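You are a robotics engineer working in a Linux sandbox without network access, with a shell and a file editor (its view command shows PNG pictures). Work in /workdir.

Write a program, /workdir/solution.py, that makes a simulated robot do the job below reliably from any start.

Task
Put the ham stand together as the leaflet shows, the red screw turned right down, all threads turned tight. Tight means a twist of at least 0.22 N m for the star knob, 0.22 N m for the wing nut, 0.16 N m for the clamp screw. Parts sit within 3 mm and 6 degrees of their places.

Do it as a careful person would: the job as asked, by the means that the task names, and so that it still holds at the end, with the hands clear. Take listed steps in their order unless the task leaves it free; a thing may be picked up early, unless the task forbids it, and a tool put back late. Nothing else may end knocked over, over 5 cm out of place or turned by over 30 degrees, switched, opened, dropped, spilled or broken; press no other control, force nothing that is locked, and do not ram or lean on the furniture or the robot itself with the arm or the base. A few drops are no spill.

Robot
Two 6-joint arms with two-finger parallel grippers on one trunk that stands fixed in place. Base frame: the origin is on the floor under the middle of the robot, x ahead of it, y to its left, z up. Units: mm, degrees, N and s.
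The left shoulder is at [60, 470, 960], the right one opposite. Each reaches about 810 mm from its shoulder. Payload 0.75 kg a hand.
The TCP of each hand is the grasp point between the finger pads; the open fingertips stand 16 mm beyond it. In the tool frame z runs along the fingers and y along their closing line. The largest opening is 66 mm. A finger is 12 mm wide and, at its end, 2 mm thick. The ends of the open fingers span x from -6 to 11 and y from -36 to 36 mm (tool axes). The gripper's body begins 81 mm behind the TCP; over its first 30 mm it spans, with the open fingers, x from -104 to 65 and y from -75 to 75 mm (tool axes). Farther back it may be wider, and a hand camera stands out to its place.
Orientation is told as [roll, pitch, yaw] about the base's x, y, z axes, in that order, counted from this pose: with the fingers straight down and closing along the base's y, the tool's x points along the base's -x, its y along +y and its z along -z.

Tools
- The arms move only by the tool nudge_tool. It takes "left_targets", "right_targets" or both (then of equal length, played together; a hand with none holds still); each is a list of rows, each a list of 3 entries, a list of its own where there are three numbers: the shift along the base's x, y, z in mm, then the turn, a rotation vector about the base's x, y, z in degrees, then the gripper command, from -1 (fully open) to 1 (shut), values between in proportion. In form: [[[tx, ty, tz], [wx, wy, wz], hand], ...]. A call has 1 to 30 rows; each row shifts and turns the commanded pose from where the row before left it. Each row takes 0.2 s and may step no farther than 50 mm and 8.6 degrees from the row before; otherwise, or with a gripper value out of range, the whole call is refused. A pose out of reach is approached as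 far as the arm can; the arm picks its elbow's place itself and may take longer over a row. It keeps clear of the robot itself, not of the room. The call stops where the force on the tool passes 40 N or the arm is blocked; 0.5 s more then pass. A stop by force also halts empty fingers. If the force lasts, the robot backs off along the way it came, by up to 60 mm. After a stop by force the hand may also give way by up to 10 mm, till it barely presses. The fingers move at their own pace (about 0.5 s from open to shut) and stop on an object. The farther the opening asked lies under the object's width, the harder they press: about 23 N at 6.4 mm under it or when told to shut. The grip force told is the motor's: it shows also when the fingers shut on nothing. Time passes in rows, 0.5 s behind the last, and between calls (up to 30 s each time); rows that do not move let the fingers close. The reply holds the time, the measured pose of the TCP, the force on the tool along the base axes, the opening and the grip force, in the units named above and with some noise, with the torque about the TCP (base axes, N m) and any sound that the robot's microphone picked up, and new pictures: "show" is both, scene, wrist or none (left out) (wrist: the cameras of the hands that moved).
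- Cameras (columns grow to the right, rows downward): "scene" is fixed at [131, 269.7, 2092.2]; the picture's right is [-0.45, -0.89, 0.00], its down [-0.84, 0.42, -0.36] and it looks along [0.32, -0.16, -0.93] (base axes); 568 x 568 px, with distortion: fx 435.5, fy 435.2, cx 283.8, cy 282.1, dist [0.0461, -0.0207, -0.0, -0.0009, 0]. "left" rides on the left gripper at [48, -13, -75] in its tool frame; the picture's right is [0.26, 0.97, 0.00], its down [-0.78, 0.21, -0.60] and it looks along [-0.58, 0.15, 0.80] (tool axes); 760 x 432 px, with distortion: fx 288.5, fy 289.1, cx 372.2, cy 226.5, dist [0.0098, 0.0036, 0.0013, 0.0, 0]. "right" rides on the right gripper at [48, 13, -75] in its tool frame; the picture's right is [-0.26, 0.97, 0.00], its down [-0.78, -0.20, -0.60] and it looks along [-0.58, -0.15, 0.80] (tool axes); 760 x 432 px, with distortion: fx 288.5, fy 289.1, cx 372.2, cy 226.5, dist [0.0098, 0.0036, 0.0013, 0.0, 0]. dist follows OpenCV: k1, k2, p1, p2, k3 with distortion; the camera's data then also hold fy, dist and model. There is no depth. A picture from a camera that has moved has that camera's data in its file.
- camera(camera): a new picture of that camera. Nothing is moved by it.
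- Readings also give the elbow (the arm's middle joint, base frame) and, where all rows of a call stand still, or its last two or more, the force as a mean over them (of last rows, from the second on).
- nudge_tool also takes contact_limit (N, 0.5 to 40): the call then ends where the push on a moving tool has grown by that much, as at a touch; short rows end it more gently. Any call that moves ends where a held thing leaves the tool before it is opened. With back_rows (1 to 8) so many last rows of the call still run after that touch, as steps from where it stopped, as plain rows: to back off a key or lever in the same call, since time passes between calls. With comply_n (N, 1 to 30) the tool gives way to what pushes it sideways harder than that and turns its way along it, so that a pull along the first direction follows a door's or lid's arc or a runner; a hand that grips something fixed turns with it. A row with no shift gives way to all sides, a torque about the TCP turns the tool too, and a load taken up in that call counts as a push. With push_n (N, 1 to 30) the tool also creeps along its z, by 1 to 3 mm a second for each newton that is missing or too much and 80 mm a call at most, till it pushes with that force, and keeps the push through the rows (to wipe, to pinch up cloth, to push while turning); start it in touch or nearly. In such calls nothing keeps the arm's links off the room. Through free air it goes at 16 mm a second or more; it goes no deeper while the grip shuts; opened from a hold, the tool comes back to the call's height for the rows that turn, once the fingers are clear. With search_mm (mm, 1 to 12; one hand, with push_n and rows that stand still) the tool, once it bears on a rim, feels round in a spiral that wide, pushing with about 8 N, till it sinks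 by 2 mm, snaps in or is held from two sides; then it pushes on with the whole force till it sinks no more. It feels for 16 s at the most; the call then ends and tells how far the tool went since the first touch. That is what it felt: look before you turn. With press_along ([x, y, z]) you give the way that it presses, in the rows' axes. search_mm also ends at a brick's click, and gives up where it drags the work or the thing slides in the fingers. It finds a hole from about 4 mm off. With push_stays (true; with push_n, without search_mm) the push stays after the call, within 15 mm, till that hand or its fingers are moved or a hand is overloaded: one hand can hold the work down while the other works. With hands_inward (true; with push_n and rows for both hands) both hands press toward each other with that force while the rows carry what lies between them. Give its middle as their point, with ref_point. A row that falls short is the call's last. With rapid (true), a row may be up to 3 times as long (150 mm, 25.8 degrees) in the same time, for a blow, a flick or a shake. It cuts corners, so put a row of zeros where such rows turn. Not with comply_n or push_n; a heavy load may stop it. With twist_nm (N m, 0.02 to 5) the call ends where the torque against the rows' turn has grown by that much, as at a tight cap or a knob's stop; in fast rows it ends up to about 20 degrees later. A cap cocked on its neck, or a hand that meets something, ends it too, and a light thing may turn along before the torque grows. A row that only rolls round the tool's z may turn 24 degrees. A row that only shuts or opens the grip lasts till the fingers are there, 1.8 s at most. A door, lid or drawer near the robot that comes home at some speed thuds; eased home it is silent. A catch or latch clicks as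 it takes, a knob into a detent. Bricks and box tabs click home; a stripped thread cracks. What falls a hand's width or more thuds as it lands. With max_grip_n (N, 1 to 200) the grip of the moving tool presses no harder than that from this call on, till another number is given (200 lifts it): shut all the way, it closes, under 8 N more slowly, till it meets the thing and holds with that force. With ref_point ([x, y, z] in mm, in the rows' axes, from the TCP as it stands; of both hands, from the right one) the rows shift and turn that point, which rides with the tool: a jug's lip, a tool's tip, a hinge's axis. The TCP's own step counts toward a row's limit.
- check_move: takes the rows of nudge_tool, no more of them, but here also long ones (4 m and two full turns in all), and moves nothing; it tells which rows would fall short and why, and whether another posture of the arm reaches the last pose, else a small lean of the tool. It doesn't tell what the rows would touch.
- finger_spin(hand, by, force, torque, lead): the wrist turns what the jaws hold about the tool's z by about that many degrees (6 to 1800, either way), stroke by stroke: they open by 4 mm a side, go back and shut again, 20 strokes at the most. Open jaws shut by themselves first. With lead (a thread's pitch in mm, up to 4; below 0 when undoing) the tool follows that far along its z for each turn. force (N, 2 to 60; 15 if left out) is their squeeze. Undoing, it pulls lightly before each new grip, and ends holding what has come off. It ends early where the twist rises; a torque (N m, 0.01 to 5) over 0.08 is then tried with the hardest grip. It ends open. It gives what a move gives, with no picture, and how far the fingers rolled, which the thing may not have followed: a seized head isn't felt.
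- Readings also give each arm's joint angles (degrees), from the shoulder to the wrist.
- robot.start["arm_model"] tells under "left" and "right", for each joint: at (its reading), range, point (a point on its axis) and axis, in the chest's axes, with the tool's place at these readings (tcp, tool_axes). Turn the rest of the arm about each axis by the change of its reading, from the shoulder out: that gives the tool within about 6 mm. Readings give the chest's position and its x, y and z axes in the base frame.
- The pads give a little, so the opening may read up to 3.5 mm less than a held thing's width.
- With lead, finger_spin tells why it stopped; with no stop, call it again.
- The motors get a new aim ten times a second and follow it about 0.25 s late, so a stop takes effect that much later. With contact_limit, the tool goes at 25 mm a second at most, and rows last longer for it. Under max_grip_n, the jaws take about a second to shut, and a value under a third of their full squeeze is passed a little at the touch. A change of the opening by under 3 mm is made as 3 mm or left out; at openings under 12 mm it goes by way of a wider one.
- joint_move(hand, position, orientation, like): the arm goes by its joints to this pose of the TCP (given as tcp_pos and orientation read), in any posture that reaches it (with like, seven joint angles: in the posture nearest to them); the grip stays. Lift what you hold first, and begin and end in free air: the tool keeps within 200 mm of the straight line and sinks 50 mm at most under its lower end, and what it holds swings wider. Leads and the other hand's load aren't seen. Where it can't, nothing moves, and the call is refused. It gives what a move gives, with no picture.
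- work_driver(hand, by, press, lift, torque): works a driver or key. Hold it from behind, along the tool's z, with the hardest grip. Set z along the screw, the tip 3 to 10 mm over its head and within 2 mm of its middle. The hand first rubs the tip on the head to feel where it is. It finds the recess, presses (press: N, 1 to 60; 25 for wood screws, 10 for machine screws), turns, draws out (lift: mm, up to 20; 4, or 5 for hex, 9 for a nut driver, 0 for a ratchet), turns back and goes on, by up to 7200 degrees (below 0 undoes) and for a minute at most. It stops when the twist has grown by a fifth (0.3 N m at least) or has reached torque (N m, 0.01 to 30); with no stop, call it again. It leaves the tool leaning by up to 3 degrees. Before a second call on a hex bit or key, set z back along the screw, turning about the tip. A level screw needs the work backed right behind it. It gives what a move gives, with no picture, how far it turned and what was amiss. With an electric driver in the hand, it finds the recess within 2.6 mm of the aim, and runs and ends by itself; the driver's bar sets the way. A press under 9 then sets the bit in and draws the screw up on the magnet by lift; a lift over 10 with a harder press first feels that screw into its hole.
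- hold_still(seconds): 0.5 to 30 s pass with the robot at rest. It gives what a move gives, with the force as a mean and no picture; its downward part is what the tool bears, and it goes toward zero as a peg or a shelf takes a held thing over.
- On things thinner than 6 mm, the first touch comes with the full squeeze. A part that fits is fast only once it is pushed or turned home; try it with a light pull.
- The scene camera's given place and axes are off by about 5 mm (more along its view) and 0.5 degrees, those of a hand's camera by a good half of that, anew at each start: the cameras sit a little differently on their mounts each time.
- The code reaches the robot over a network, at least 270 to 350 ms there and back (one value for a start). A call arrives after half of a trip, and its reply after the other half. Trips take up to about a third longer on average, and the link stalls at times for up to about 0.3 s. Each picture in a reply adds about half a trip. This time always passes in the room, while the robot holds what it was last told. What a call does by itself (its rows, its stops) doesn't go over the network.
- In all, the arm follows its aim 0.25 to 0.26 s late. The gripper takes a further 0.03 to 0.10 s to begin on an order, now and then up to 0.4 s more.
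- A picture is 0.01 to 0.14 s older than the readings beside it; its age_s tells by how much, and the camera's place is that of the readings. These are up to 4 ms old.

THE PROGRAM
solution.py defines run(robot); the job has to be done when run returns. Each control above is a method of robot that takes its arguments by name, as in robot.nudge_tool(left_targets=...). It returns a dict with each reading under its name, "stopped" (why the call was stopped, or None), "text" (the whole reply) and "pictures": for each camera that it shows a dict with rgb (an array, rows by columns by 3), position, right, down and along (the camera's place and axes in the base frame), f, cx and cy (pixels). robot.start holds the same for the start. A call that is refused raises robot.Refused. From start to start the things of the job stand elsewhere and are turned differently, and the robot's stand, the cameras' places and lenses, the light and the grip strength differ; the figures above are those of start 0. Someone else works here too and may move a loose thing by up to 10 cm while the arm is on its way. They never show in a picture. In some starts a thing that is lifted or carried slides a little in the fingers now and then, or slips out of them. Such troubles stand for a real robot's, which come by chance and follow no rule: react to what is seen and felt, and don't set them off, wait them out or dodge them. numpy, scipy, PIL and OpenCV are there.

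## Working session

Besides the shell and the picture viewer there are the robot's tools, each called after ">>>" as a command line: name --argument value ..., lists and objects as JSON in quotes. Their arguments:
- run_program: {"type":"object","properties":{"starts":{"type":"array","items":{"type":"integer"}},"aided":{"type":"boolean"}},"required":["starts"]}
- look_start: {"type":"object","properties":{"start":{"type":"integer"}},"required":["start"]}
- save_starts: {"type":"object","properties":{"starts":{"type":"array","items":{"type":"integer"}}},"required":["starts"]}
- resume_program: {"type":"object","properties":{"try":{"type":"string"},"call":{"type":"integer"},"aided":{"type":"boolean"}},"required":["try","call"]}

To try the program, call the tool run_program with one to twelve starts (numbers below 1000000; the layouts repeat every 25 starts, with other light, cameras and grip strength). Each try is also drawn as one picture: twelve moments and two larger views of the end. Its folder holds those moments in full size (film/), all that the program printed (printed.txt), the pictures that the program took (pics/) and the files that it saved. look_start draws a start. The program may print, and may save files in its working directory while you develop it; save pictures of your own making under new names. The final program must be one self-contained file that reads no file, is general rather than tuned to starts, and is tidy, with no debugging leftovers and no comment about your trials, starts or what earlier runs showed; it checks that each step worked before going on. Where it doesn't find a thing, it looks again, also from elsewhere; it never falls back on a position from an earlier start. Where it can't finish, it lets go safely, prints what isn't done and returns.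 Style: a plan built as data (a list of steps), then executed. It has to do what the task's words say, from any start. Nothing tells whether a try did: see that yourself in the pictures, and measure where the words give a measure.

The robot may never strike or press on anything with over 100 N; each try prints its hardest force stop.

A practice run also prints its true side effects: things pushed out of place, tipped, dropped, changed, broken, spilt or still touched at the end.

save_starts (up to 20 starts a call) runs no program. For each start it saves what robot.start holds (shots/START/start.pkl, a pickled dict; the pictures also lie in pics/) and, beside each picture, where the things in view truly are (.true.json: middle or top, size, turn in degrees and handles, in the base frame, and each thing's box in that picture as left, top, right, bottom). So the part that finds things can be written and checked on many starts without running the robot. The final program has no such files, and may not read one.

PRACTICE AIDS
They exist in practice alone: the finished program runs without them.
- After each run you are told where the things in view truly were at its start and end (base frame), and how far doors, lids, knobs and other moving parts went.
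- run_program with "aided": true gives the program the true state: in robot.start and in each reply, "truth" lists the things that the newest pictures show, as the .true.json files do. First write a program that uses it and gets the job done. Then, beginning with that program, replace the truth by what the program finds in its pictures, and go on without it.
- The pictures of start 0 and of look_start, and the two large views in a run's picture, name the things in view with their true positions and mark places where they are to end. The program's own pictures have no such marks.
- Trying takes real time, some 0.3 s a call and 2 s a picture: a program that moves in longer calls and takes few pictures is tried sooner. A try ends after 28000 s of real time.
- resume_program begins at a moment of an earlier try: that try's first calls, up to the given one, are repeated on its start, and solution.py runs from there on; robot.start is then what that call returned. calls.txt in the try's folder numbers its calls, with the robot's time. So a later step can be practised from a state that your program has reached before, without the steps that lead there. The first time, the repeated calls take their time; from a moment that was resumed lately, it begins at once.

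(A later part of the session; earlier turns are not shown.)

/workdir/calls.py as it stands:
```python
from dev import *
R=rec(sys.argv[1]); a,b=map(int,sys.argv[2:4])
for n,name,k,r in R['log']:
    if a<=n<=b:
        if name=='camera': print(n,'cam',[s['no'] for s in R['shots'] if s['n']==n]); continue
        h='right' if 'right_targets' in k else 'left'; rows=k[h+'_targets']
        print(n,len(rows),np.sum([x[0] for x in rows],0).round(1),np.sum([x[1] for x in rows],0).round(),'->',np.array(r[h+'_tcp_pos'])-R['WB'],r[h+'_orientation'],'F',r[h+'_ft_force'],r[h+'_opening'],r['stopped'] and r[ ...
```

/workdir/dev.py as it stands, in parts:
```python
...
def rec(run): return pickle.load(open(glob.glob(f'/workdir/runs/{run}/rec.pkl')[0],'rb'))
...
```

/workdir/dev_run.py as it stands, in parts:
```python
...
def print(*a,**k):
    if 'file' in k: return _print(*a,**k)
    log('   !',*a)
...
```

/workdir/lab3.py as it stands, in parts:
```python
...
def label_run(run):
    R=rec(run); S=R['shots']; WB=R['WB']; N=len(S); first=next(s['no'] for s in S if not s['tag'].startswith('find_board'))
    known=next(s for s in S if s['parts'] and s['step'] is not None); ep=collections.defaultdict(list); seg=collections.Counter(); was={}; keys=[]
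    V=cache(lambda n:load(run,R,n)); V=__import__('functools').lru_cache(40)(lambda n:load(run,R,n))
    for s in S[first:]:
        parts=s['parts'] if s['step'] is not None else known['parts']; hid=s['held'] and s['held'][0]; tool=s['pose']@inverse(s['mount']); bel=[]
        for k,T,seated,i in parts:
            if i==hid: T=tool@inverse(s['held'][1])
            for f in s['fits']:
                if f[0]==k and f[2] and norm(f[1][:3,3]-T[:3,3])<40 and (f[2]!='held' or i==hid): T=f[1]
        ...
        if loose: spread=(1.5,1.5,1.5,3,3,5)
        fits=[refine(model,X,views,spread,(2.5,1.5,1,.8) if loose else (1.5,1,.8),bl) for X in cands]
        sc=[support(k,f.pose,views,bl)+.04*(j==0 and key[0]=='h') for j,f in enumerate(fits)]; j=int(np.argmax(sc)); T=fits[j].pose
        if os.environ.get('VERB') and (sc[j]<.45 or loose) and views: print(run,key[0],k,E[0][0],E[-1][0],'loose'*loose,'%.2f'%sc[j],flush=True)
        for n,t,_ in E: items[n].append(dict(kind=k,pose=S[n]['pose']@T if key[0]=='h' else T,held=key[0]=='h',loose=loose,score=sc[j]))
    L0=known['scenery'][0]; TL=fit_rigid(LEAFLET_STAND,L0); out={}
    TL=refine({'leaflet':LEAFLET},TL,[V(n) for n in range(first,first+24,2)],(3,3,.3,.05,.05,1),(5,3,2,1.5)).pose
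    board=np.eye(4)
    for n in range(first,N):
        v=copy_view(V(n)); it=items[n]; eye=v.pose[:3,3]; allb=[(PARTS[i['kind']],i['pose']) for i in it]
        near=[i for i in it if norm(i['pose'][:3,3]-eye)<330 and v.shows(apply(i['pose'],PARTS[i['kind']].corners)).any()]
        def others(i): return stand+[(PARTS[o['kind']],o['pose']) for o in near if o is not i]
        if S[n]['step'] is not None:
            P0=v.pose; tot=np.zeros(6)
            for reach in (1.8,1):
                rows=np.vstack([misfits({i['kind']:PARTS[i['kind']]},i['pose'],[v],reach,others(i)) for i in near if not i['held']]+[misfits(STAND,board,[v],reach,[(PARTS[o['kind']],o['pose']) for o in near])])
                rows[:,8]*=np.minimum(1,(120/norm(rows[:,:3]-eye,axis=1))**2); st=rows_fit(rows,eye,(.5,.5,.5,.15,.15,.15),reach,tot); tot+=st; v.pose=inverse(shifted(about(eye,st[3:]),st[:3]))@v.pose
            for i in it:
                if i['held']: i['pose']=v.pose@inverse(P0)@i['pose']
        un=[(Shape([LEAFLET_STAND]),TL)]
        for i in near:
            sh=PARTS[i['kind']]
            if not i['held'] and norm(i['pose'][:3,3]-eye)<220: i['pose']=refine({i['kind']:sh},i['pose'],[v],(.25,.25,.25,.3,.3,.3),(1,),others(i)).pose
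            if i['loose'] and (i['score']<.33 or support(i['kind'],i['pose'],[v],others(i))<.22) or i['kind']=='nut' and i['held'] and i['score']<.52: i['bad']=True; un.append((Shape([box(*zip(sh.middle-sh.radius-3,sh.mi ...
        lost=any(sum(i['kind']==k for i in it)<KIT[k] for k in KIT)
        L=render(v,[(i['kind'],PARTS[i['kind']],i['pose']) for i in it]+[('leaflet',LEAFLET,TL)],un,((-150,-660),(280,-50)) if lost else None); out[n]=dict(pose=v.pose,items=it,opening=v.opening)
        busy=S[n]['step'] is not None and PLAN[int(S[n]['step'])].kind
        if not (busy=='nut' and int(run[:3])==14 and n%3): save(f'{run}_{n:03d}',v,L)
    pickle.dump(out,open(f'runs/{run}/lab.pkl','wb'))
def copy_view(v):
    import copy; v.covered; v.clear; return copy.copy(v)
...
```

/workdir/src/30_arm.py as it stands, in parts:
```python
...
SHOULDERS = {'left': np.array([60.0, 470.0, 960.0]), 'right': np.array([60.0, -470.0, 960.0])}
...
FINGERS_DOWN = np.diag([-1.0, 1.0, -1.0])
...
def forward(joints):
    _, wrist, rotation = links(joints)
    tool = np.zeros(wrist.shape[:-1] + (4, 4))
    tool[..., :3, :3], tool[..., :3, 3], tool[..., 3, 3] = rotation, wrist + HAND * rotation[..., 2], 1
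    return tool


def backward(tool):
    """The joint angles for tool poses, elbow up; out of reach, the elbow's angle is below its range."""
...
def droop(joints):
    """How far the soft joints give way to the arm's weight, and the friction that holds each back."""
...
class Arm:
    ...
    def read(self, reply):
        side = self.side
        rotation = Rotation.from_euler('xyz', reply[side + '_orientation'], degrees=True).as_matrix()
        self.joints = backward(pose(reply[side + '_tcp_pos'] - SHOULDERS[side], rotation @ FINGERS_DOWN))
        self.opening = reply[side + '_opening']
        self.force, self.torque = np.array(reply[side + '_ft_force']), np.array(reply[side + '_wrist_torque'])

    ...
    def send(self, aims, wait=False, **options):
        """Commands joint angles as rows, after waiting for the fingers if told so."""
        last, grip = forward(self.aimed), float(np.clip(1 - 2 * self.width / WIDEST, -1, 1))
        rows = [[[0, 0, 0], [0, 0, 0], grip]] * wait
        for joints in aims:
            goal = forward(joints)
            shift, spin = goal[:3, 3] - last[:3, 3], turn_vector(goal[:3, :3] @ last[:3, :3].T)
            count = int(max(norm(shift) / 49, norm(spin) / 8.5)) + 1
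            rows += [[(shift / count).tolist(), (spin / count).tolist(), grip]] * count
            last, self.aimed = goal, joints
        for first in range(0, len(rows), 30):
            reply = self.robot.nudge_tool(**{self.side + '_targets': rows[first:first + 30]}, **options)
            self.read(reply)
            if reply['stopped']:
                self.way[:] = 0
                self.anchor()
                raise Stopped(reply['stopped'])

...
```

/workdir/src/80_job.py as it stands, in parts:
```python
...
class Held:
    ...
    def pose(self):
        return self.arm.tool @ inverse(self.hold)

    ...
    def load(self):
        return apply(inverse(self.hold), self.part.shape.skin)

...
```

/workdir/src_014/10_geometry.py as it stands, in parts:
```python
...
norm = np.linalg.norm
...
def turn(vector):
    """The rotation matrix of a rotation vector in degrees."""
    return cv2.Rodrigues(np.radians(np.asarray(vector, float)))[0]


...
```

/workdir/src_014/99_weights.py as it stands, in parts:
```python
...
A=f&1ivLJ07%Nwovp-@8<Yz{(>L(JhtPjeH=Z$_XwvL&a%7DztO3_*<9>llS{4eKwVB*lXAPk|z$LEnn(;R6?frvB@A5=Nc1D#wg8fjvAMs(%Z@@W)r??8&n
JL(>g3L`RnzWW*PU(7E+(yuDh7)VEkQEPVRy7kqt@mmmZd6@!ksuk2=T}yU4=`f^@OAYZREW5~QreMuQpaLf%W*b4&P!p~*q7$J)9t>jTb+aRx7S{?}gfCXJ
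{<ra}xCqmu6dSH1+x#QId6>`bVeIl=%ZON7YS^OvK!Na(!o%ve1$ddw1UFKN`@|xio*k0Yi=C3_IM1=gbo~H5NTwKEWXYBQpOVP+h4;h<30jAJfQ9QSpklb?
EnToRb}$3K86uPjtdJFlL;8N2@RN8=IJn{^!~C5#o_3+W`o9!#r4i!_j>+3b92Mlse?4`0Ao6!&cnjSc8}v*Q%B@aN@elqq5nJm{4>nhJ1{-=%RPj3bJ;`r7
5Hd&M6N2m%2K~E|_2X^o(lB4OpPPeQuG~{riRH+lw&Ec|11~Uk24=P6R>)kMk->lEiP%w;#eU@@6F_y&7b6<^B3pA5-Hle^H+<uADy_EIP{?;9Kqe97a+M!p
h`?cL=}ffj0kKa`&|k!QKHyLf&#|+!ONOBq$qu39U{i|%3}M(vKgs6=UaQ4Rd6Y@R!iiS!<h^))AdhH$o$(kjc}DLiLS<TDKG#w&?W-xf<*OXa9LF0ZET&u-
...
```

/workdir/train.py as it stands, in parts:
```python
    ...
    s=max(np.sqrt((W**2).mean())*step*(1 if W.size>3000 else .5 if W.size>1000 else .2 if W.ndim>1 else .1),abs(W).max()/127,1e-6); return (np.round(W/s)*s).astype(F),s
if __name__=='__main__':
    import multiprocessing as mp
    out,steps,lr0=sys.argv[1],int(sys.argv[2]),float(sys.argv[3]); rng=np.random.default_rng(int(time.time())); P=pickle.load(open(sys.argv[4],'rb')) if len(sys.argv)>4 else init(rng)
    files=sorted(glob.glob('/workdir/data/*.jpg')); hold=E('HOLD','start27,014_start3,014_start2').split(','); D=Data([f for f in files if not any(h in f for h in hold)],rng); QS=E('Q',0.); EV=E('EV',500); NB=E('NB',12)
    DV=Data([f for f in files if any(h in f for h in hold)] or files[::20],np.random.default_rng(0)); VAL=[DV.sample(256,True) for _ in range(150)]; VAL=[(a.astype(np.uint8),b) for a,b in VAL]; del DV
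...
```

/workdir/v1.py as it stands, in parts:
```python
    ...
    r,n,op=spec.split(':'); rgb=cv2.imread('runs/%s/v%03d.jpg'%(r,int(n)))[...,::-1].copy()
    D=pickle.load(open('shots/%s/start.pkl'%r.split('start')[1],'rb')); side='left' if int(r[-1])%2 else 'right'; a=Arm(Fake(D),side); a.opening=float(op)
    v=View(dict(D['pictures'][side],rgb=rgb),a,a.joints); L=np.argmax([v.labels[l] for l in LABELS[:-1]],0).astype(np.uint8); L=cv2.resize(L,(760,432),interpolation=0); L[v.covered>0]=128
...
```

View /workdir/view/a.png

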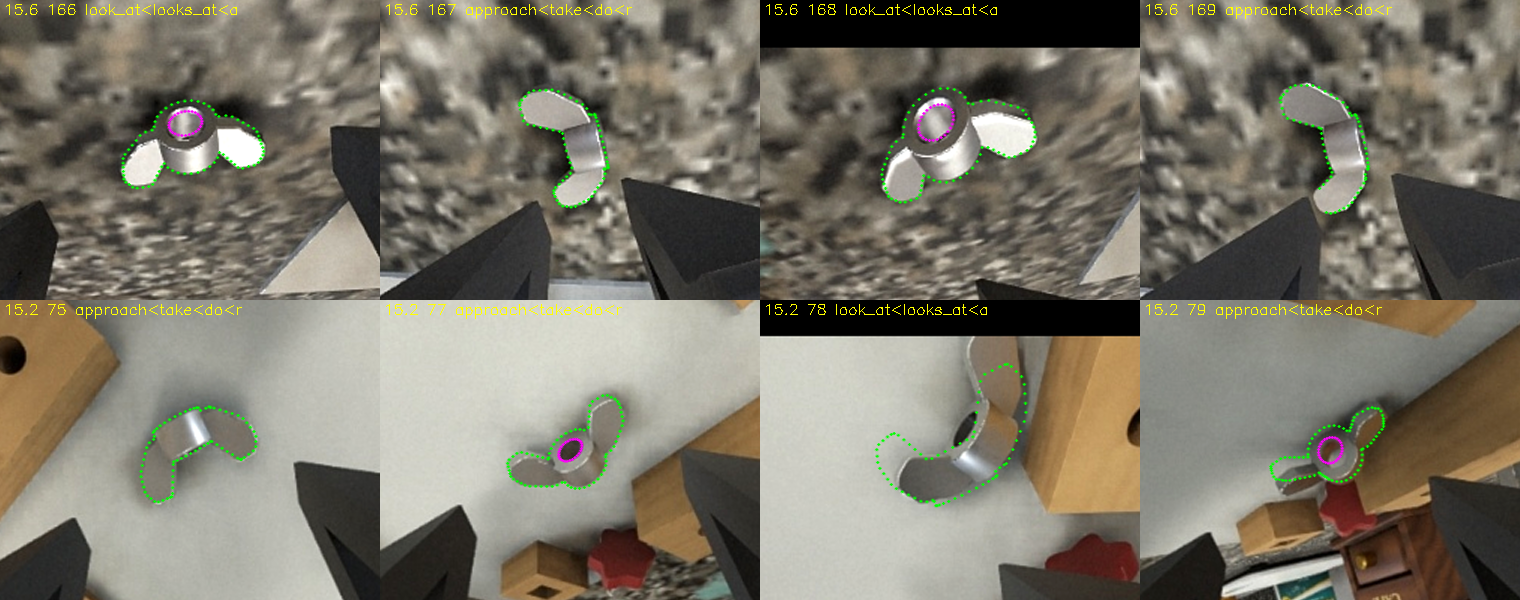

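```bash
cd /workdir; export OPENBLAS_NUM_THREADS=1; cat > jd.py <<'E'
from dev import *
def moves(run):
    R=rec(run); out={h:[] for h in SHOULDERS}; cmd={}; prev={}
    def tool(r,h): return pose(np.array(r[h+'_tcp_pos'])-SHOULDERS[h],Rotation.from_euler('xyz',r[h+'_orientation'],degrees=True).as_matrix()@FINGERS_DOWN)
    st=pickle.load(open('shots/%s/start.pkl'%run.split('start')[1],'rb'))
    for h in SHOULDERS: q=backward(tool(st,h)); prev[h]=q; cmd[h]=forward(q-0.75*droop(q)[0])
    for n,name,k,r in R['log']:
        if name!='nudge_tool': continue
        h='right' if 'right_targets' in k else 'left'; P=[cmd[h]]
        for s,w,g in k[h+'_targets']: P.append(pose(P[-1][:3,3]+s,turn(w)@P[-1][:3,:3]))
        q=backward(tool(r,h)); cmd[h]=P[-1]
        if r['stopped']: cmd[h]=tool(r,h)
        out[h].append(dict(n=n,cmd=backward(np.array(P)),q0=prev[h],q=q,stopped=bool(r['stopped']),F=np.array(r[h+'_ft_force']),open=r[h+'_opening'],g=g)); prev[h]=q
    return out
if __name__=='__main__':
  for run in ['014_start0','014_start1','014_start2','014_start3','015_start0','015_start4','015_start6']:
    M=moves(run)
    for h in M:
        m=list(itertools.takewhile(lambda x:not x['stopped'],M[h]))
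        if len(m)<100: continue
        Q=np.array([x['q'] for x in m]); E=Q-np.array([x['cmd'][-1] for x in m]); D=Q-np.array([x['q0'] for x in m]); sag,fr=droop(Q); line=''
        last=np.array([x['cmd'][-1]-x['cmd'][max(-4,-len(x['cmd']))] for x in m])
        for j in range(6):
            ok=(abs(D[:,j])>.3)&(np.sign(last[:,j])==np.sign(D[:,j]))&(abs(last[:,j])>.2); A=np.c_[np.ones(len(Q)),sag[:,j],-np.sign(D[:,j])*fr[:,j]][ok]; y=E[ok,j]; w=np.ones(len(y))
            for _ in range(8): c=np.linalg.lstsq(A*w[:,None],y*w,rcond=None)[0]; r=y-A@c; w=1/np.sqrt(1+(r/.2)**2)
            line+=' | %5.2f %4.2f %4.2f ±%.2f'%(*c,1.48*np.median(abs(r)))
        print(run[2:].replace('_start','.'),h[0],len(m),line)
E
python jd.py
```

```text
4.0 r 553  |  0.29 0.00 0.93 ±0.22 | -0.33 1.53 1.29 ±0.20 |  4.14 -6.63 1.07 ±0.35 | -0.10 1.55 0.87 ±0.25 |  0.25 2.44 0.80 ±0.33 |  0.16 0.00 1.61 ±0.31
4.1 l 405  |  0.05 0.00 0.98 ±0.18 | -0.14 1.15 1.31 ±0.34 |  1.01 -1.24 1.03 ±0.41 |  0.01 0.32 1.32 ±0.23 |  0.24 0.74 0.95 ±0.34 | -0.18 0.00 1.32 ±0.32
4.2 l 556  |  0.10 0.00 1.09 ±0.09 |  0.31 0.67 1.22 ±0.14 | -2.10 4.00 1.24 ±0.23 |  0.09 0.81 1.22 ±0.15 |  0.21 0.02 1.15 ±0.25 | -0.00 0.00 1.64 ±0.19
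4.2 r 299  | -0.02 0.00 1.25 ±0.19 |  0.06 0.96 1.34 ±0.21 |  0.16 0.56 1.04 ±0.33 | -0.05 0.51 1.26 ±0.23 |  0.05 1.59 0.65 ±0.24 | -0.09 0.00 1.50 ±0.27
4.3 l 372  | -0.11 0.00 1.22 ±0.17 | -0.03 1.10 1.15 ±0.30 |  0.21 0.19 1.10 ±0.42 |  0.08 0.49 1.32 ±0.20 |  0.09 1.55 1.40 ±0.32 | -0.09 0.00 1.60 ±0.30
5.0 l 126  | -0.19 0.00 1.14 ±0.19 | -0.17 1.43 0.96 ±0.29 |  1.96 -3.01 0.54 ±0.40 |  0.00 0.77 1.21 ±0.18 |  0.23 0.97 0.76 ±0.26 | -0.10 0.00 2.01 ±0.25
5.0 r 419  | -0.04 0.00 0.77 ±0.16 |  0.27 0.54 1.15 ±0.26 | -1.01 3.45 1.21 ±0.47 |  0.01 0.24 1.47 ±0.28 | -0.34 -1.35 1.32 ±0.45 |  0.15 0.00 1.18 ±0.30
5.4 l 266  |  0.01 0.00 0.86 ±0.25 |  0.13 0.53 1.09 ±0.29 |  0.30 -0.05 0.86 ±0.42 | -0.02 0.28 1.43 ±0.19 |  0.43 1.64 0.94 ±0.30 |  0.19 0.00 1.56 ±0.27
5.4 r 724  |  0.12 0.00 1.35 ±0.41 | -0.12 1.96 1.14 ±0.61 |  3.16 -6.45 0.25 ±1.14 |  0.10 1.05 1.52 ±0.37 |  0.54 3.09 -0.41 ±0.76 |  0.19 0.00 1.99 ±0.63
5.6 l 211  |  0.15 0.00 0.78 ±0.31 | -0.22 0.65 1.19 ±0.38 |  0.52 0.85 1.19 ±0.51 | -0.09 -0.08 1.42 ±0.24 | -0.36 4.89 -1.24 ±0.32 |  0.31 0.00 1.38 ±0.35
5.6 r 815  |  0.15 0.00 1.10 ±0.22 | -0.32 1.48 1.21 ±0.29 | -0.05 0.29 0.75 ±0.62 | -0.03 0.50 1.14 ±0.28 |  0.25 0.84 0.71 ±0.51 | -0.04 0.00 1.33 ±0.34
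```

```bash
cd /workdir; export OPENBLAS_NUM_THREADS=1; cat > jd2.py <<'E'
from jd import *
M=moves(sys.argv[1])[sys.argv[2]]
for x in M:
    if int(sys.argv[3])<=x['n']<=int(sys.argv[4]):
        f=lambda a:' '.join('%5.2f'%v for v in a)
        print(x['n'],len(x['cmd'])-1,'dc',f(x['cmd'][-1]-x['cmd'][0]),'| dq',f(x['q']-x['q0']),'| e',f(x['q']-x['cmd'][-1]))
print(x['q'],M[0]['q0'])
E
python jd2.py 015_start6 right 438 467
```

```text
438 19 dc -6.02 19.77 -42.87 15.58 48.22 -91.94 | dq -5.61 20.23 -43.81 15.48 48.78 -91.24 | e  0.20  0.94  0.25  0.06  0.55  0.39
440 4 dc -0.38 -2.39  7.96  2.36 -7.03 -3.05 | dq -0.31 -1.19  8.02  2.43 -7.56 -3.20 | e  0.26  2.14  0.30  0.13  0.03  0.24
441 1 dc -0.07  0.04 -1.68 -0.38  0.90  0.56 | dq -0.08  0.04 -0.82 -0.09  0.99  0.06 | e  0.25  2.15  1.17  0.42  0.13 -0.27
442 1 dc  0.00 -0.00  0.00 -0.00 -0.48  0.03 | dq -0.12 -0.02 -0.65 -0.04  0.18  0.00 | e  0.13  2.13  0.52  0.38  0.78 -0.30
443 1 dc  0.69  0.03  1.56  0.02 -0.48  0.07 | dq  0.22 -0.09  1.07 -0.02 -1.20  0.05 | e -0.34  2.01  0.02  0.34  0.06 -0.33
444 1 dc  0.00  0.00  0.00 -0.12  0.52  0.03 | dq  0.10  0.02  0.12 -0.15  0.56  0.08 | e -0.24  2.03  0.14  0.31  0.10 -0.27
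445 1 dc -0.75  0.07 -1.38  0.45  0.14 -0.06 | dq -0.25 -0.04 -2.06  0.30  1.09  0.11 | e  0.26  1.92 -0.55  0.16  1.05 -0.10
446 1 dc  0.06  1.64  2.15 -0.38 -1.03 -0.57 | dq -0.08  0.62  2.00 -0.18 -1.41 -0.13 | e  0.12  0.90 -0.70  0.36  0.67  0.33
447 1 dc  0.28 -0.69 -0.42  0.13  0.10  0.22 | dq  0.03  0.06  0.16  0.04  0.11 -0.21 | e -0.13  1.64 -0.12  0.27  0.67 -0.09
448 1 dc  0.00  0.00  0.00  0.00  0.00  0.00 | dq -0.00  0.03 -0.09 -0.00  0.06  0.01 | e -0.13  1.67 -0.20  0.27  0.73 -0.08
449 6 dc -1.12 -1.57 -5.27 -0.04  5.89  0.69 | dq -0.70 -0.57 -5.16 -0.10  5.88  0.28 | e  0.29  2.67 -0.09  0.20  0.72 -0.49
450 30 dc 11.68 -21.10 49.99 -51.24 -58.29 139.23 | dq 11.47 -23.20 50.07 -51.56 -59.29 139.62 | e  0.07  0.57 -0.02 -0.11 -0.28 -0.10
451 1 dc -0.00  0.10  0.56 -0.34 -0.58  0.45 | dq  0.00  0.06  0.53 -0.66 -0.45  0.84 | e  0.08  0.53 -0.05 -0.43 -0.15  0.29
453 23 dc -4.14 24.36 -54.64 35.63 61.64 -132.36 | dq -3.99 24.88 -54.63 36.29 62.40 -132.54 | e  0.23  1.05 -0.04  0.24  0.60  0.11
455 4 dc -0.74  3.49 -2.15  1.07  0.29 -0.81 | dq -0.83  3.38 -2.04  1.13  0.17 -0.90 | e  0.14  0.95  0.07  0.30  0.49  0.02
456 1 dc  0.00  0.00 -0.00  0.16  0.04  0.01 | dq  0.01 -0.01  0.02 -0.02 -0.11  0.01 | e  0.15  0.93  0.09  0.11  0.34  0.01
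457 1 dc -0.00  0.00  0.00  0.17  0.13  0.01 | dq -0.02  0.60 -0.92  0.32  0.87 -0.03 | e  0.13  1.53 -0.83  0.26  1.07 -0.02
458 4 dc  0.05 -1.70  4.49 -0.64 -3.78  0.63 | dq -0.05 -0.25  3.88 -0.54 -3.81  0.24 | e  0.03  2.97 -1.44  0.36  1.05 -0.41
459 1 dc  0.66 -0.22 -0.01  0.44  0.32 -0.08 | dq  0.22 -0.58  0.97  0.41 -0.38 -0.04 | e -0.42  2.61 -0.46  0.33  0.36 -0.37
460 1 dc -0.68  1.68 -1.80 -0.50  0.44 -0.04 | dq -0.24  0.01 -0.80 -0.12  0.20 -0.01 | e  0.02  0.95  0.54  0.71  0.12 -0.35
461 1 dc  0.69  0.34 -0.17 -0.11  0.27 -0.03 | dq  0.08  0.42 -0.69 -0.15  0.51 -0.05 | e -0.59  1.03  0.01  0.67  0.35 -0.37
462 1 dc  0.05 -1.43  1.40  0.04 -0.44  0.03 | dq  0.27  0.07  0.81 -0.29 -0.31  0.03 | e -0.37  2.53 -0.58  0.34  0.49 -0.37
463 1 dc -0.79 -0.17 -1.15  0.59  0.05 -0.01 | dq -0.29  0.02 -0.94  0.77  0.26  0.07 | e  0.13  2.72 -0.37  0.52  0.69 -0.29
464 1 dc  0.06 -0.13  1.50 -0.71 -0.16 -0.07 | dq -0.15 -0.14  0.92 -0.84 -0.40 -0.02 | e -0.08  2.71 -0.95  0.39  0.45 -0.24
465 1 dc  0.28  0.68 -0.44  0.13  0.10 -0.22 | dq  0.00  0.12  0.07  0.18  0.18 -0.08 | e -0.36  2.15 -0.45  0.45  0.52 -0.10
466 1 dc  0.00  0.00  0.00  0.00  0.00  0.00 | dq  0.02 -0.15  0.24 -0.02 -0.19  0.03 | e -0.34  2.00 -0.20  0.42  0.33 -0.07
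467 6 dc  0.40  1.13 -7.98 -0.01  7.19 -0.37 | dq  0.35  0.46 -7.89 -0.03  7.53 -0.25 | e -0.39  1.33 -0.11  0.41  0.67  0.05
[-59.69 -28.33  97.61  -0.1  111.32   0.58] [  0.1  -19.16  91.14  -0.1  109.02   0.17]
```

```bash
cd /workdir; export OPENBLAS_NUM_THREADS=1; cat > jd3.py <<'E'
from jd import *
rows=[]
for run in ['014_start0','014_start1','014_start2','014_start3','014_start4','014_start5','015_start0','015_start4','015_start6']:
    M=moves(run)
    for h in M:
        for x in M[h]:
            dc=x['cmd'][-1]-x['cmd'][0]
            if len(x['cmd'])==2 and abs(dc[:3]).max()<.03 and not x['stopped']:
                dq=x['q']-x['q0']; w=x['q0'].copy(); w[:3]=x['q'][:3]
                rows.append([x['q'][2],abs(dc).max()>0.01,*dq,*dc[3:],norm((forward(w)-forward(x['q0']))[:3,3])])
A=np.array(rows)
for moved in (0,1):
  for lo,hi in ((20,30),(30,36),(36,45),(45,60),(60,80),(80,170)):
    a=A[(A[:,0]>=lo)&(A[:,0]<hi)&(A[:,1]==moved)]
    if len(a): print(moved,lo,hi,len(a),'std dq',a[:,2:5].std(0),'wrist resid',(a[:,5:8]-a[:,8:11]).std(0),'tcp mm rms %.2f'%np.sqrt(np.mean(a[:,-1]**2)))
R=rec('015_start6')
for n,name,k,r in R['log']:
    if n in (441,442,456,457): print(r['right_joint angles'])
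E
python jd3.py
```

```text
0 30 36 7 std dq [0.01 0.08 0.17] wrist resid [0.02 0.12 0.04] tcp mm rms 0.52
0 36 45 12 std dq [0.02 0.12 0.23] wrist resid [0.15 0.44 0.11] tcp mm rms 1.87
0 45 60 81 std dq [0.07 0.09 0.22] wrist resid [0.13 0.3  0.13] tcp mm rms 1.55
0 60 80 80 std dq [0.04 0.11 0.16] wrist resid [0.12 0.23 0.13] tcp mm rms 0.98
0 80 170 212 std dq [0.08 0.09 0.14] wrist resid [0.16 0.17 0.16] tcp mm rms 0.92
1 30 36 14 std dq [0.03 0.45 0.87] wrist resid [0.23 0.73 0.24] tcp mm rms 2.97
1 36 45 239 std dq [0.06 0.25 0.53] wrist resid [0.27 0.45 0.23] tcp mm rms 2.02
1 45 60 240 std dq [0.05 0.14 0.29] wrist resid [0.27 0.34 0.28] tcp mm rms 1.56
1 60 80 347 std dq [0.06 0.11 0.19] wrist resid [0.24 0.29 0.24] tcp mm rms 1.28
1 80 170 562 std dq [0.08 0.09 0.14] wrist resid [0.31 0.26 0.31] tcp mm rms 1.21
[15.0, 42.6, 0.0, 48.6, 9.8, 84.0, -85.4]
[14.9, 42.6, 0.0, 48.0, 9.8, 84.1, -85.4]
[20.8, 47.8, 0.0, 37.7, -5.1, 92.1, -78.3]
[20.8, 48.4, 0.0, 36.7, -4.8, 93.0, -78.3]
```

```bash
cd /workdir
cat train.py; cat label.py | head -60; ls data | wc -l; du -sh data
```

```text
# usage: train.py OUT STEPS LR [INIT] ; data/*.jpg (RGB order) + *.png labels
import os,sys; os.environ['OPENBLAS_NUM_THREADS']='1'
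import numpy as np,cv2,glob,pickle,time
from scipy.linalg.blas import sgemm
cv2.setNumThreads(1); F=np.float32
E=lambda k,d:type(d)(os.environ.get(k,d))
CH=eval(E('CH','(24,56,96,112,112)')); MIX=np.array([[.55,4,-2.5],[.55,-4,-2.5],[.55,0,5]],F)
EQ=E('EQ',4)
def expand(W,kind):
    """W: (k,k,in,out/EQ) -> matrix (k*k*in, out); kinds: first (plain input), mid, head (plain output)"""
    if kind=='bias': return np.tile(W,EQ)
    if kind=='hb': return W
    if kind=='head': return np.tile(W[0,0],(EQ,1))
    f=np.concatenate([np.rot90(W if kind=='first' else np.roll(W,r*W.shape[2]//EQ,2),r) for r in range(EQ)],3)
    if kind=='first': f=f.reshape(3,2,3,2,4,-1).transpose(0,2,1,3,4,5)
    return f.reshape(-1,f.shape[-1])
def spec():
    S=[('first',6,4,CH[0],1)]
    blk=lambda c:[('mid',3,c,c,1),('mid',1,c,c,.3)]
    for a,b in zip(CH,CH[1:]): S+=[('mid',1,a,b,.7)]+blk(b)
    S+=blk(CH[-1])
    for l in range(len(CH)-2,-1,-1): S+=[('mid',1,CH[l+1],CH[l],.4)]+blk(CH[l])+([('head',1,CH[l],17,.1)] if l<3 else [])
    return S
SPEC=spec()
def init(rng):
    P=[]
    for kind,k,i,o,g in SPEC:
        sh=(k,k,i//EQ,o) if kind=='head' else (k,k,i,o//EQ); P+=[rng.normal(0,g*(2/i/k/k)**.5,sh).astype(F),np.zeros(sh[3],F)]
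    P[-1][0]=3; P[-1][16]=-3
    return P
IDX=None
def full(P):
    global IDX
    if IDX is None:
        ar=lambda p:np.arange(p.size).reshape(p.shape); IDX=[(expand(ar(P[2*j]),s[0]),expand(ar(P[2*j+1]),'hb' if s[0]=='head' else 'bias')) for j,s in enumerate(SPEC)]
    return [np.vstack([P[2*j].ravel()[a],P[2*j+1][b]]) for j,(a,b) in enumerate(IDX)]
def gather(G,P):
    out=[]
    for j,(a,b) in enumerate(IDX): out+=[np.bincount(a.ravel(),G[j][:-1].ravel()).reshape(P[2*j].shape).astype(F),np.bincount(b,G[j][-1]).astype(F)]
    return out
def up(x): return cv2.resize(x,None,fx=2,fy=2,interpolation=cv2.INTER_LINEAR)
K4=np.array([.25,.75,.75,.25],F)
def upT(g): return np.ascontiguousarray(cv2.sepFilter2D(g,-1,K4,K4,anchor=(1,1),borderType=cv2.BORDER_REPLICATE)[::2,::2])
def s2d(x): h,w,c=x.shape; return x.reshape(h//2,2,w//2,2*c).transpose(0,2,1,3).reshape(h//2,w//2,4*c)
def d2s(x): h,w,c=x.shape; return x.reshape(h,w,2,c//2).transpose(0,2,1,3).reshape(2*h,2*w,c//4)
def padded(x):
    h,w,c=x.shape; p=np.zeros((h+3,w+2,c),F); p[1:h+1,1:w+1]=x; return p.reshape(-1,c)
def corr(p,Ws,h,w,bias):
    n=h*(w+2); y=np.empty((n,Ws[0].shape[1]),F); y[:]=bias
    for a in range(0,n,1500):
        b=min(n,a+1500)
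        for k in range(9): o=k//3*(w+2)+k%3; sgemm(1.,Ws[k].T,p[a+o:b+o].T,1.,y[a:b].T,overwrite_c=1)
    return y.reshape(h,w+2,-1)[:,:w]
def conv(x,W):
    h,w,c=x.shape; p=padded(x); Ws=W[:-1].reshape(9,c,-1); y=np.maximum(corr(p,Ws,h,w,W[-1]),0)
    def back(g,G,need=True):
        g=g*(y>0); q=padded(g); n=h*(w+2); gq=q[w+3:w+3+n]; Gs=G[:-1].reshape(9,c,-1)
        for a in range(0,n,1000):
            b=min(n,a+1000)
            for k in range(9): o=k//3*(w+2)+k%3; Gs[k]+=p[a+o:b+o].T@gq[a:b]
        G[-1]+=np.ones(n,F)@gq
        if need: return corr(q,np.ascontiguousarray(Ws[::-1].transpose(0,2,1)),h,w,0)
    return y,back
def lin(x,W,relu=False):
    h,w,c=x.shape; f=x.reshape(-1,c); y=f@W[:-1]+W[-1]
    if relu: np.maximum(y,0,out=y)
    def back(g,G):
        g=g.reshape(h*w,-1)
        if relu: g=g*(y>0)
        G[:-1]+=f.T@g; G[-1]+=np.ones(len(g),F)@g; return (g@W[:-1].T).reshape(h,w,c)
    return y.reshape(h,w,-1),back
def nconv(x,W):
    c=x.shape[2]; r=1/np.sqrt(np.einsum('ijk,ijk->ij',x,x)[...,None]/F(c)+F(.1)); u=x*r; y,b=conv(u,W)
    def back(g,G): g=b(g,G); return (g-u*(np.einsum('ijk,ijk->ij',g,u)[...,None]/F(c)))*r
    return y,back
NORM=E('NORM',1)
def net(x,P):
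    B=[]; it=iter(P); M=[]
    def do(f,x,*a): y,b=f(x,next(it),*a); B.append(b); return y
    block=lambda x:x+do(lin,do(nconv if NORM else conv,x))
    x=do(conv,s2d(x)); S=[]
    for _ in CH[1:]:
        S.append(x); m=np.maximum(np.maximum(x[::2,::2],x[1::2,::2]),np.maximum(x[::2,1::2],x[1::2,1::2])); M.append((x,m)); x=block(do(lin,m))
    x=block(x); y=None
    for l in range(len(S)-1,-1,-1):
        x=block(S[l]+up(do(lin,x)))
        if l<3: y=do(lin,x)+(0 if y is None else up(y))
    def back(gy,G):
        Z=list(zip(B,G))
        def un(g,*a): b,Gi=Z.pop(); return b(g,Gi,*a)
        K=[]; g=0
        for l in range(len(S)):
            if l<3: g=g+un(gy); gy=upT(gy)
            g=g+un(un(g)); K.append(g); g=un(upT(g))
        g=g+un(un(g))
        for _ in S:
            g=un(g+un(un(g))); x,m=M.pop(); k=K.pop(); h,w,c=m.shape
            g=k+((x.reshape(h,2,w,2,c)==m[:,None,:,None])*g[:,None,:,None]).reshape(x.shape)
        un(g,False)
    return y,back
def prep(rgb,mask):
    x=cv2.log((rgb.astype(F)+12)/100)@MIX if E('LOG',1) else rgb.astype(F)/64-1.5
    return np.dstack([x*(mask==0)[...,None],mask.astype(F)])
class Data:
    def __init__(s,files,rng):
        s.rng=rng; s.new=[f.split('/')[-1][:3]>'012' for f in files]; s.I=[np.fromfile(f,np.uint8) for f in files]; s.L=[np.fromfile(f[:-3]+'png',np.uint8) for f in files]; s.spots=[[] for _ in range(17)]; s.sprites=[[] for _ in range(13)]
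        for i,f in enumerate(files):
            L=cv2.imdecode(s.L[i],0); C=np.where(L<64,L&15,99); im=None; boost=1 if '_start' in f and f.split('/')[-1][:3]<='012' else 2
            for k in range(17):
                y,x=np.nonzero(C[::2,::2]==k if k<16 else (L[::2,::2]&(16+64+128))==16)
                if len(y)<6: continue
                for j in rng.integers(len(y),size=int(np.clip(len(y)**.5/(6 if k in(0,13,15) else 5),1,8 if k in(0,13,15) else 16))): s.spots[k].append((i,int(2*x[j]),int(2*y[j])))
                if 0<k<13 and len(y)>150 and rng.random()<E('SPR',.5):
                    n,cc,st,_=cv2.connectedComponentsWithStats((C==k).astype(np.uint8))
                    for c in range(1,n):
                        x0,y0,w,h,ar=st[c]
                        if ar<600 or x0<4 or y0<4 or x0+w>756 or y0+h>428: continue
                        win=np.s_[y0-3:y0+h+3,x0-3:x0+w+3]; m=(cc[win]==c).astype(np.uint8); ring=cv2.dilate(m,np.ones((3,3)))>m
                        if np.mean((C[win][ring]!=0)&(C[win][ring]<13)|(C[win][ring]==99))>.12: continue
                        if im is None: im=cv2.imdecode(s.I[i],1)
                        s.sprites[k].append((im[win].copy(),L[win]*m))
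        if E('VERB',0): print('spots',[len(a) for a in s.spots],'sprites',[len(a) for a in s.sprites],flush=True)
        p=np.ones(17); p[0]=5; p[9]=3; p[6]=1.6; p[3]=1.4; p[14]=2; p[15]=.5; p[16]=1.5; s.p=p/p.sum()
    def sample(s,N=E('N',160),plain=False):
        r=s.rng; k=r.choice(17,p=s.p); i,x,y=s.spots[k][r.integers(len(s.spots[k]))]; im=cv2.imdecode(s.I[i],1); L=cv2.imdecode(s.L[i],0)
        def aff(x,y,sc,to,an):
            M=cv2.getRotationMatrix2D((float(x),float(y)),an,sc); M[:,2]+=to-np.array([x,y])
            if r.random()<.5: M[0]*=-1; M[0,2]+=2*to[0]
            return M
        sc=np.exp(r.normal(.02,.17)) if r.random()<.93 or s.new[i] else r.uniform(1.3,2.2); M=aff(x,y,sc,r.uniform(N/5,N*.8,2),r.uniform(0,360) if r.random()<.6 else r.normal(0,10))
        im=cv2.warpAffine(im,M,(N,N),flags=cv2.INTER_CUBIC,borderMode=cv2.BORDER_REPLICATE).astype(F); L=cv2.warpAffine(L,M,(N,N),flags=cv2.INTER_NEAREST,borderValue=128)
        g0=im[L<128].mean()/110 if (L<128).any() else 1
        for _ in range(0 if plain else r.choice([0,0,0,0,1,1,2])):
            k=r.integers(1,13); a,b=s.sprites[k][r.integers(len(s.sprites[k]))]; sc=np.exp(r.uniform(-.3,.6)); sc=min(sc,200/max(b.shape)); M=aff(b.shape[1]/2,b.shape[0]/2,sc,r.uniform(20,N-20,2),r.uniform(0,360))
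            a=cv2.warpAffine(a,M,(N,N),flags=cv2.INTER_CUBIC,borderMode=cv2.BORDER_REPLICATE).astype(F)*F(g0**.5*r.uniform(.75,1.2)); al=cv2.warpAffine((b>0).astype(F),M,(N,N))
            if sc>1.2: al=np.clip((cv2.GaussianBlur(al,(0,0),.45*sc)-.5)*sc*1.2+.5,0,1)
            b=k+16*(cv2.warpAffine(((b&16)>0).astype(F),M,(N,N))>.5); m=(al>.5)&(L<128); L[m]=b[m]; im+=(a-im)*cv2.GaussianBlur(al,(0,0),.6)[...,None]
        if r.random()<.12 and not plain:
            for _ in range(r.integers(1,3)): c=r.uniform(30,N-30,2); an=r.uniform(0,7); cv2.fillConvexPoly(L,np.array([c]+[c+400*np.array([np.cos(an+d),np.sin(an+d)]) for d in(0,r.uniform(.4,1.2))]).astype(np.int32),128)
        gain=cv2.resize(np.exp(r.normal(0,.08,(3,3))).astype(F),(N,N),interpolation=cv2.INTER_CUBIC)[...,None]*np.exp(r.normal(0,.02,3)+r.normal(0,.15)).astype(F)
        im=cv2.pow(np.maximum(im,0)/128,float(np.exp(r.normal(0,.1))))*128*gain
        if r.random()<.3: im=cv2.GaussianBlur(im,(0,0),r.uniform(.4,1.1))
        if r.random()<.5: im+=r.standard_normal((N,N,1),F)*F(r.uniform(0,5))
        return np.clip(im,0,255),L
def lossgrad(y,L):
    h,w,_=y.shape; Q=s2d(L[...,None]).reshape(-1,4); y=y.reshape(-1,17); n=len(y); ok=(Q<64).all(1); C=Q&15; T=np.zeros((n,17),F); ar=np.arange(n)
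    for j in range(4): T[ar,C[:,j]]+=.25
    T[:,16]=((Q&16)>0).mean(1); small=((C>0)&(C!=13)&(C!=15)).any(1); lab=(L&31)[::2,::2]*((L&15)!=15)[::2,::2]
    edge=cv2.morphologyEx(lab,cv2.MORPH_GRADIENT,np.ones((3,3),np.uint8)).ravel()>0
    wt=(ok*(1+1.5*small+2.5*edge)).astype(F)/n; z=np.ascontiguousarray(y[:,:16].T); z-=z.max(0); e=np.exp(z); S=e.sum(0); g=np.empty((n,17),F); g[:,:16]=(e/S).T
    g[:,16]=p=1/(1+np.exp(-np.clip(y[:,16],-30,30))); l=wt@(np.log(S)-np.einsum('ij,ji->i',T[:,:16],z)); l2=-wt@np.log(np.maximum(1-abs(p-T[:,16]),1e-6))
    g-=T; g*=wt[:,None]; g[:,16]*=1.5; return np.array([l,l2]),g.reshape(h,w,17)
def ortho(M):
    X=M.T if M.shape[0]>M.shape[1] else M; X=X/(np.linalg.norm(X)+1e-9)
    for _ in range(5): A=X@X.T; X=3.4445*X+(-4.775*A+2.0315*A@A)@X
    return X.T if M.shape[0]>M.shape[1] else X
def quant(W,step):
    s=max(np.sqrt((W**2).mean())*step*(1 if W.size>3000 else .5 if W.size>1000 else .2 if W.ndim>1 else .1),abs(W).max()/127,1e-6); return (np.round(W/s)*s).astype(F),s
if __name__=='__main__':
    import multiprocessing as mp
    out,steps,lr0=sys.argv[1],int(sys.argv[2]),float(sys.argv[3]); rng=np.random.default_rng(int(time.time())); P=pickle.load(open(sys.argv[4],'rb')) if len(sys.argv)>4 else init(rng)
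    files=sorted(glob.glob('/workdir/data/*.jpg')); hold=E('HOLD','start27,014_start3,014_start2').split(','); D=Data([f for f in files if not any(h in f for h in hold)],rng); QS=E('Q',0.); EV=E('EV',500); NB=E('NB',12)
    DV=Data([f for f in files if any(h in f for h in hold)] or files[::20],np.random.default_rng(0)); VAL=[DV.sample(256,True) for _ in range(150)]; VAL=[(a.astype(np.uint8),b) for a,b in VAL]; del DV
    def grads(Pq,n):
        U=full(Pq); G=[0*u for u in U]; L=0
        for j in range(n): im,lab=D.sample(E('N2',256) if j==0 else E('N',160)); y,back=net(prep(im,lab>=128),U); l,g=lossgrad(y,lab); back(g*F(1.8 if j==0 else 1),G); L+=l/NB
        return gather(G,Pq),L
    def worker(c):
        D.rng=np.random.default_rng(os.getpid())
        while True: c.send(grads(c.recv(),NB//2))
    two=E('TWO',0)
    if two: c1,c2=mp.Pipe(); mp.Process(target=worker,args=(c2,),daemon=True).start()
    EMA=[p.copy() for p in P]; M=[0*p for p in P]; V=[0*p for p in P]; acc=np.zeros(2); t0=time.time(); gn=1; print('params',sum(p.size for p in P),flush=True)
    for t in range(1,steps+1):
        Pq=[quant(p,QS)[0] for p in P] if QS else P
        if two: c1.send(Pq); G,l=grads(Pq,NB//2); G2,l2=c1.recv(); G=[a+b for a,b in zip(G,G2)]; l=l+l2
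        else: G,l=grads(Pq,NB)
        acc+=l; lr=lr0*min(1,t/100)*min(1,E('DECAY',1.4)*(1-t/steps)+.01); n=sum((g**2).sum() for g in G)**.5; gn=.98*gn+.02*min(n,3*gn) if t>1 else n; c=min(1,2*gn/n)
        for i,(p,g,m,v) in enumerate(zip(P,G,M,V)):
            g*=c; m*=.92; m+=.08*g; v*=.99; v+=.01*g*g; u=m/(np.sqrt(v/(1-.99**t))+1e-9)
            if p.ndim>1:
                if SPEC[i//2][0]!='head': z=(.92*m+.08*g).reshape(-1,p.shape[3]); u=(ortho(z)*(.25*max(z.shape)**.5)).reshape(p.shape)
                p*=1-lr*E('WD',.05)
            p-=F(lr)*u
        for e,p in zip(EMA,P): e+=(p-e)*F(max(.003,1/t))
        if t%EV==0: pickle.dump(EMA,open(out+'.ema','wb')); U=full(Pq if QS else EMA); print(t,(acc/EV).round(4),np.mean([lossgrad(net(prep(a,b>=128),U)[0],b)[0] for a,b in VAL],0).round(4),int(time.time()-t0),flush=True); acc[:]=0; pickle.dump(P,open(out,'wb'))
    pickle.dump(P,open(out,'wb'))
from dev import *
KINDS=['']+list(PARTS)+['board','post','leaflet']
FENCE=Shape(FITTINGS[-4:]); BLOCK=[(Shape([p]),np.eye(4)) for p in WORKPLACE+FITTINGS[:-4]]; VAGUE=[(Shape([p]),np.eye(4)) for p in CLUTTER[3:]]
def cast(v,R,sh,T):
    """depth image of a shape, in its bounding window"""
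    d=np.full(R.shape[:2],np.inf,'f'); back=inverse(T); eye=apply(back,v.pose[:3,3])
    for piece,pl in zip(sh.pieces,sh.planes):
        loc=v.local(apply(T,piece))
        if loc[:,2].max()<5: continue
        x0,y0,x1,y1=0,0,*v.size
        if loc[:,2].min()>5: u=v.pixels(loc); m=3+np.ptp(u,axis=0).max()*.02; x0,y0=np.clip(u.min(0)-m,0,v.size).astype(int); x1,y1=np.clip(u.max(0)+m,0,v.size).astype(int)
        if x1<=x0 or y1<=y0: continue
        r=(R[y0:y1,x0:x1].reshape(-1,3)@back[:3,:3].T.astype('f')).T; en=np.zeros(r.shape[1],'f'); lv=np.full(r.shape[1],np.inf,'f')
        for p in pl.astype('f'):
            s=p[:3]@r; h=np.float32(p[:3]@eye+p[3])
            with np.errstate(all='ignore'): t=-h/s
            if h>0: en=np.maximum(en,np.where(s<0,t,np.inf))
            else: lv=np.minimum(lv,np.where(s>0,t,np.inf))
        np.minimum(d[y0:y1,x0:x1],np.where(en<lv,en,np.inf).reshape(y1-y0,x1-x0),out=d[y0:y1,x0:x1])
    return d
def render(v,things,unsure=(),lost=None):
    """label image: class | 16*hole ; 64 = ignore ; 128 = finger.  things: (kind, shape, pose)"""
    gy,gx=np.mgrid[:v.size[1],:v.size[0]]; R=v.rays(np.c_[gx.ravel(),gy.ravel()]).reshape(gx.shape+(3,)).astype('f')
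    depth=np.full(gx.shape,np.inf,'f'); L=np.zeros(gx.shape,np.uint8); eye=v.pose[:3,3]
    for sh,T in BLOCK: depth=np.minimum(depth,cast(v,R,sh,T)+1.5)
    for k,sh,T in list(things)+[('board',BOARD,np.eye(4)),('board',FENCE,np.eye(4)),('post',POSTS,np.eye(4))]:
        d=cast(v,R,sh,T); m=d<depth
        if not m.any(): continue
        depth[m]=d[m]; L[m]=KINDS.index(k); back=inverse(T); e=apply(back,eye)
        if sh.mouths:
            ii=np.nonzero(m); X=e+(R[ii]@back[:3,:3].T)*d[ii][:,None]
            for rim,f in sh.mouths:
                if (e-rim.mean(0))@f<=0: continue
                c=np.nonzero((abs(X[:,2]-rim[0,2])<.05)&(X[:,:2]>rim.min(0)[:2]).all(1)&(X[:,:2]<rim.max(0)[:2]).all(1))[0]
                if len(rim)>4: c=c[norm(X[c,:2]-rim.mean(0)[:2],axis=1)<np.ptp(rim[:,0])/2]
                L[ii[0][c],ii[1][c]]|=16
    for sh,T in VAGUE: L[(cast(v,R,sh,T)<depth-12)&(L>0)&(L!=15)]|=64
    for sh,T in unsure: L[(cast(v,R,sh,T)<depth+1)&(L!=15)]|=64
    if lost is not None:
        G=eye+R*((15-eye[2])/np.minimum(R[...,2:],-1e-6)); L[(L==0)&(G[...,:2]>lost[0]).all(-1)&(G[...,:2]<lost[1]).all(-1)]|=64
    L[v.covered>0]=128
    return L
COL=np.array([(0,0,0),(0,255,255),(255,128,0),(128,255,128),(255,255,0),(0,128,255),(255,0,255),(255,0,0),(0,255,0),(255,255,255),(128,0,255),(0,128,128),(255,128,128),(128,96,0),(128,200,255),(90,90,60)],np.uint8)
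def show(rgb,L):
    c=COL[L&15].copy(); c[(L&16)>0]//=3; c[(L&64)>0]=(70,0,0); c[L==128]=(0,0,90); return cv2.addWeighted(rgb,.5,c,.6,0)
def save(name,v,L):
    os.makedirs('/workdir/data',exist_ok=True); cv2.imwrite(f'/workdir/data/{name}.jpg',v.rgb,[cv2.IMWRITE_JPEG_QUALITY,96]); cv2.imwrite(f'/workdir/data/{name}.png',L)
if __name__=='__main__':
    ims=[]
    for run in RUNS[int(sys.argv[1])::2]:
        D,arms,V=loadal(run); P=pickle.load(open(f'runs/{run}/parts1.pkl','rb')); TL=pickle.load(open(f'runs/{run}/leaf2.pkl','rb'))
        n={k:sum(p['kind']==k for p in P) for k in PARTS}; moved={'36':'knob','38':'yoke'}.get(run[-2:])
        th=[(p['kind'],PARTS[p['kind']],p['pose']) for p in P]+[('leaflet',LEAFLET,TL)]
        un=[(Shape([LEAFLET_STAND]),TL)]+[(Shape([box(*zip(sh.low-3,sh.high+3))]),T) for k,sh,T in th if k==moved]
        for i,v in enumerate(V):
            if not v.arm: continue
            L=render(v,th,un,((-150,-660),(280,-50)) if n['screw']<1 or n['nut']<2 else None); save(f'{run}_{i:03d}',v,L)
            if i%9==5 and len(ims)<12: ims.append(show(v.rgb,L))
    if sys.argv[1]=='0': sheet(ims,3,.66)
4624
261M	data
```

```bash
cd /workdir; export OPENBLAS_NUM_THREADS=1; python - <<'E'
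s=open('lab3.py').read()
s=s.replace("R=rec(run); S=R['shots'];","run,_,cut=run.partition(':'); R=rec(run); S=R['shots'][:int(cut or 9999)];")
s=s.replace("    for n in range(first,N):\n        v=copy_view(V(n));","    for n in range(first,N):\n        if 'sweep' in S[n]['tag'] and (n%8 if S[n]['step'] is not None else n%2): continue\n        v=copy_view(V(n));")
s=s.replace("i['kind']=='nut' and i['held'] and i['score']<.52","i['kind']=='nut' and i['held'] and i['score']<(.45 if i['loose'] else .25)")
open('lab3.py','w').write(s)
E
python lab3.py 015_start0 015_start2:210 & python lab3.py 015_start4 015_start6; wait; cat v3.py; python - <<'E'
from dev import *
for s in (0,2,4,6):
    run='015_start%d'%s; L=pickle.load(open(f'runs/{run}/lab.pkl','rb')); R=rec(run); out=[]
    for n,d in L.items():
        for i in d['items']:
            if i['kind']=='nut' and norm(i['pose'][:3,3]-d['pose'][:3,3])<135: out.append('%d%s%s%s'%(n,'h'*i['held'],'L'*i['loose'],'!'*i.get('bad',0)))
    print(s,len(out),' '.join(out))
E
```

```text
015_start0 60
015_start2:210 32
015_start4 100
015_start6 71
# v3.py GLOB [step] [offset] : contact sheet of labelled data
from label import *
F=sorted(glob.glob('data/%s.jpg'%sys.argv[1])); ims=[]
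F=[f for f in F if int(f[-7:-4]) in eval('[%s]'%sys.argv[2])] if len(sys.argv)>2 else F
for f in F[:20]:
    im=cv2.imread(f); L=cv2.imread(f[:-3]+'png',0); e=cv2.morphologyEx(L,cv2.MORPH_GRADIENT,np.ones((2,2),np.uint8))>0
    C=cv2.dilate(np.where(L<64,L&15,0).astype(np.uint8),np.ones((2,2),np.uint8)); im=np.clip(im*1.25,0,255).astype(np.uint8); im[(L&64)>0]//=2; im[e]=np.where(C[e][:,None]>0,COL[C[e]],(255,0,0))
    im=im[:330,190:570].copy(); cv2.putText(im,f[-14:-4],(3,14),0,.5,(255,255,0)); ims.append(im)
sheet(ims,4)
0 81 32 47 49h 50h 51 53h 54h 55h 56 57 58 59 107 154L 156hL 157hL 158L 160hL 161hL 162hL 163L 165hL! 166hL! 167hL! 168hL! 169hL! 170hL! 171hL! 172hL! 173L 175hL! 176hL! 177hL! 178hL! 179hL! 180hL! 181hL! 183L 185hL 186hL 192 193L! 194L! 197L! 267 289L 291hL 292hL 293L 295hL 296hL 297L 298L 300hL 301hL 302L 304hL! 305hL! 306hL! 307hL! 308hL! 309hL! 310hL! 311hL! 312L 314hL! 315hL! 316hL! 317hL! 318hL! 319hL! 320L 322h 323h 324h 325 326 327 328 333 335
2 34 38 39L! 56 58h 59h 60L 60 62h 63h 64h 65 66 67 68 73L! 73L! 76L! 76L! 78L! 78L! 192L! 194L! 196hL 197hL 198hL 199hL 200hL 201L 204h 205h 206h 207h 208h 209h
4 52 42 59 61h 62h 63h 64 66h 67h 68h 69 70 71 72 102 141 166 167 170L 172hL 173hL 175 177L 178 228 255 276 286 323 354 371L 372 373 373hL 374hL 375L 380 387 464 464L 477 498 499 571 571L 573hL 574hL 575hL 576L 577L 578L 579L 618
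6 80 38 53 56h 57h 58 60h 61h 62h 63 65h 66h 67h 68 69 70 76 166L 168L 170L 173L 175hL 176hL 177hL 178L 181hL 182hL 183L 188 215 223L 275L 275L! 278L! 278hL 279hL 280hL 281L 298 312 316 317 371L 378L 380L 382hL 383hL 384L 385L 387hL 388hL 389hL 390hL 391L 393hL 394 394hL 395hL 396L 398hL! 399hL! 400hL! 401hL! 402hL! 403hL! 404hL! 404 405hL! 406L 408hL! 409hL! 410hL! 411hL! 412hL! 413hL! 414 414hL! 415hL! 416hL! 479L 479
```

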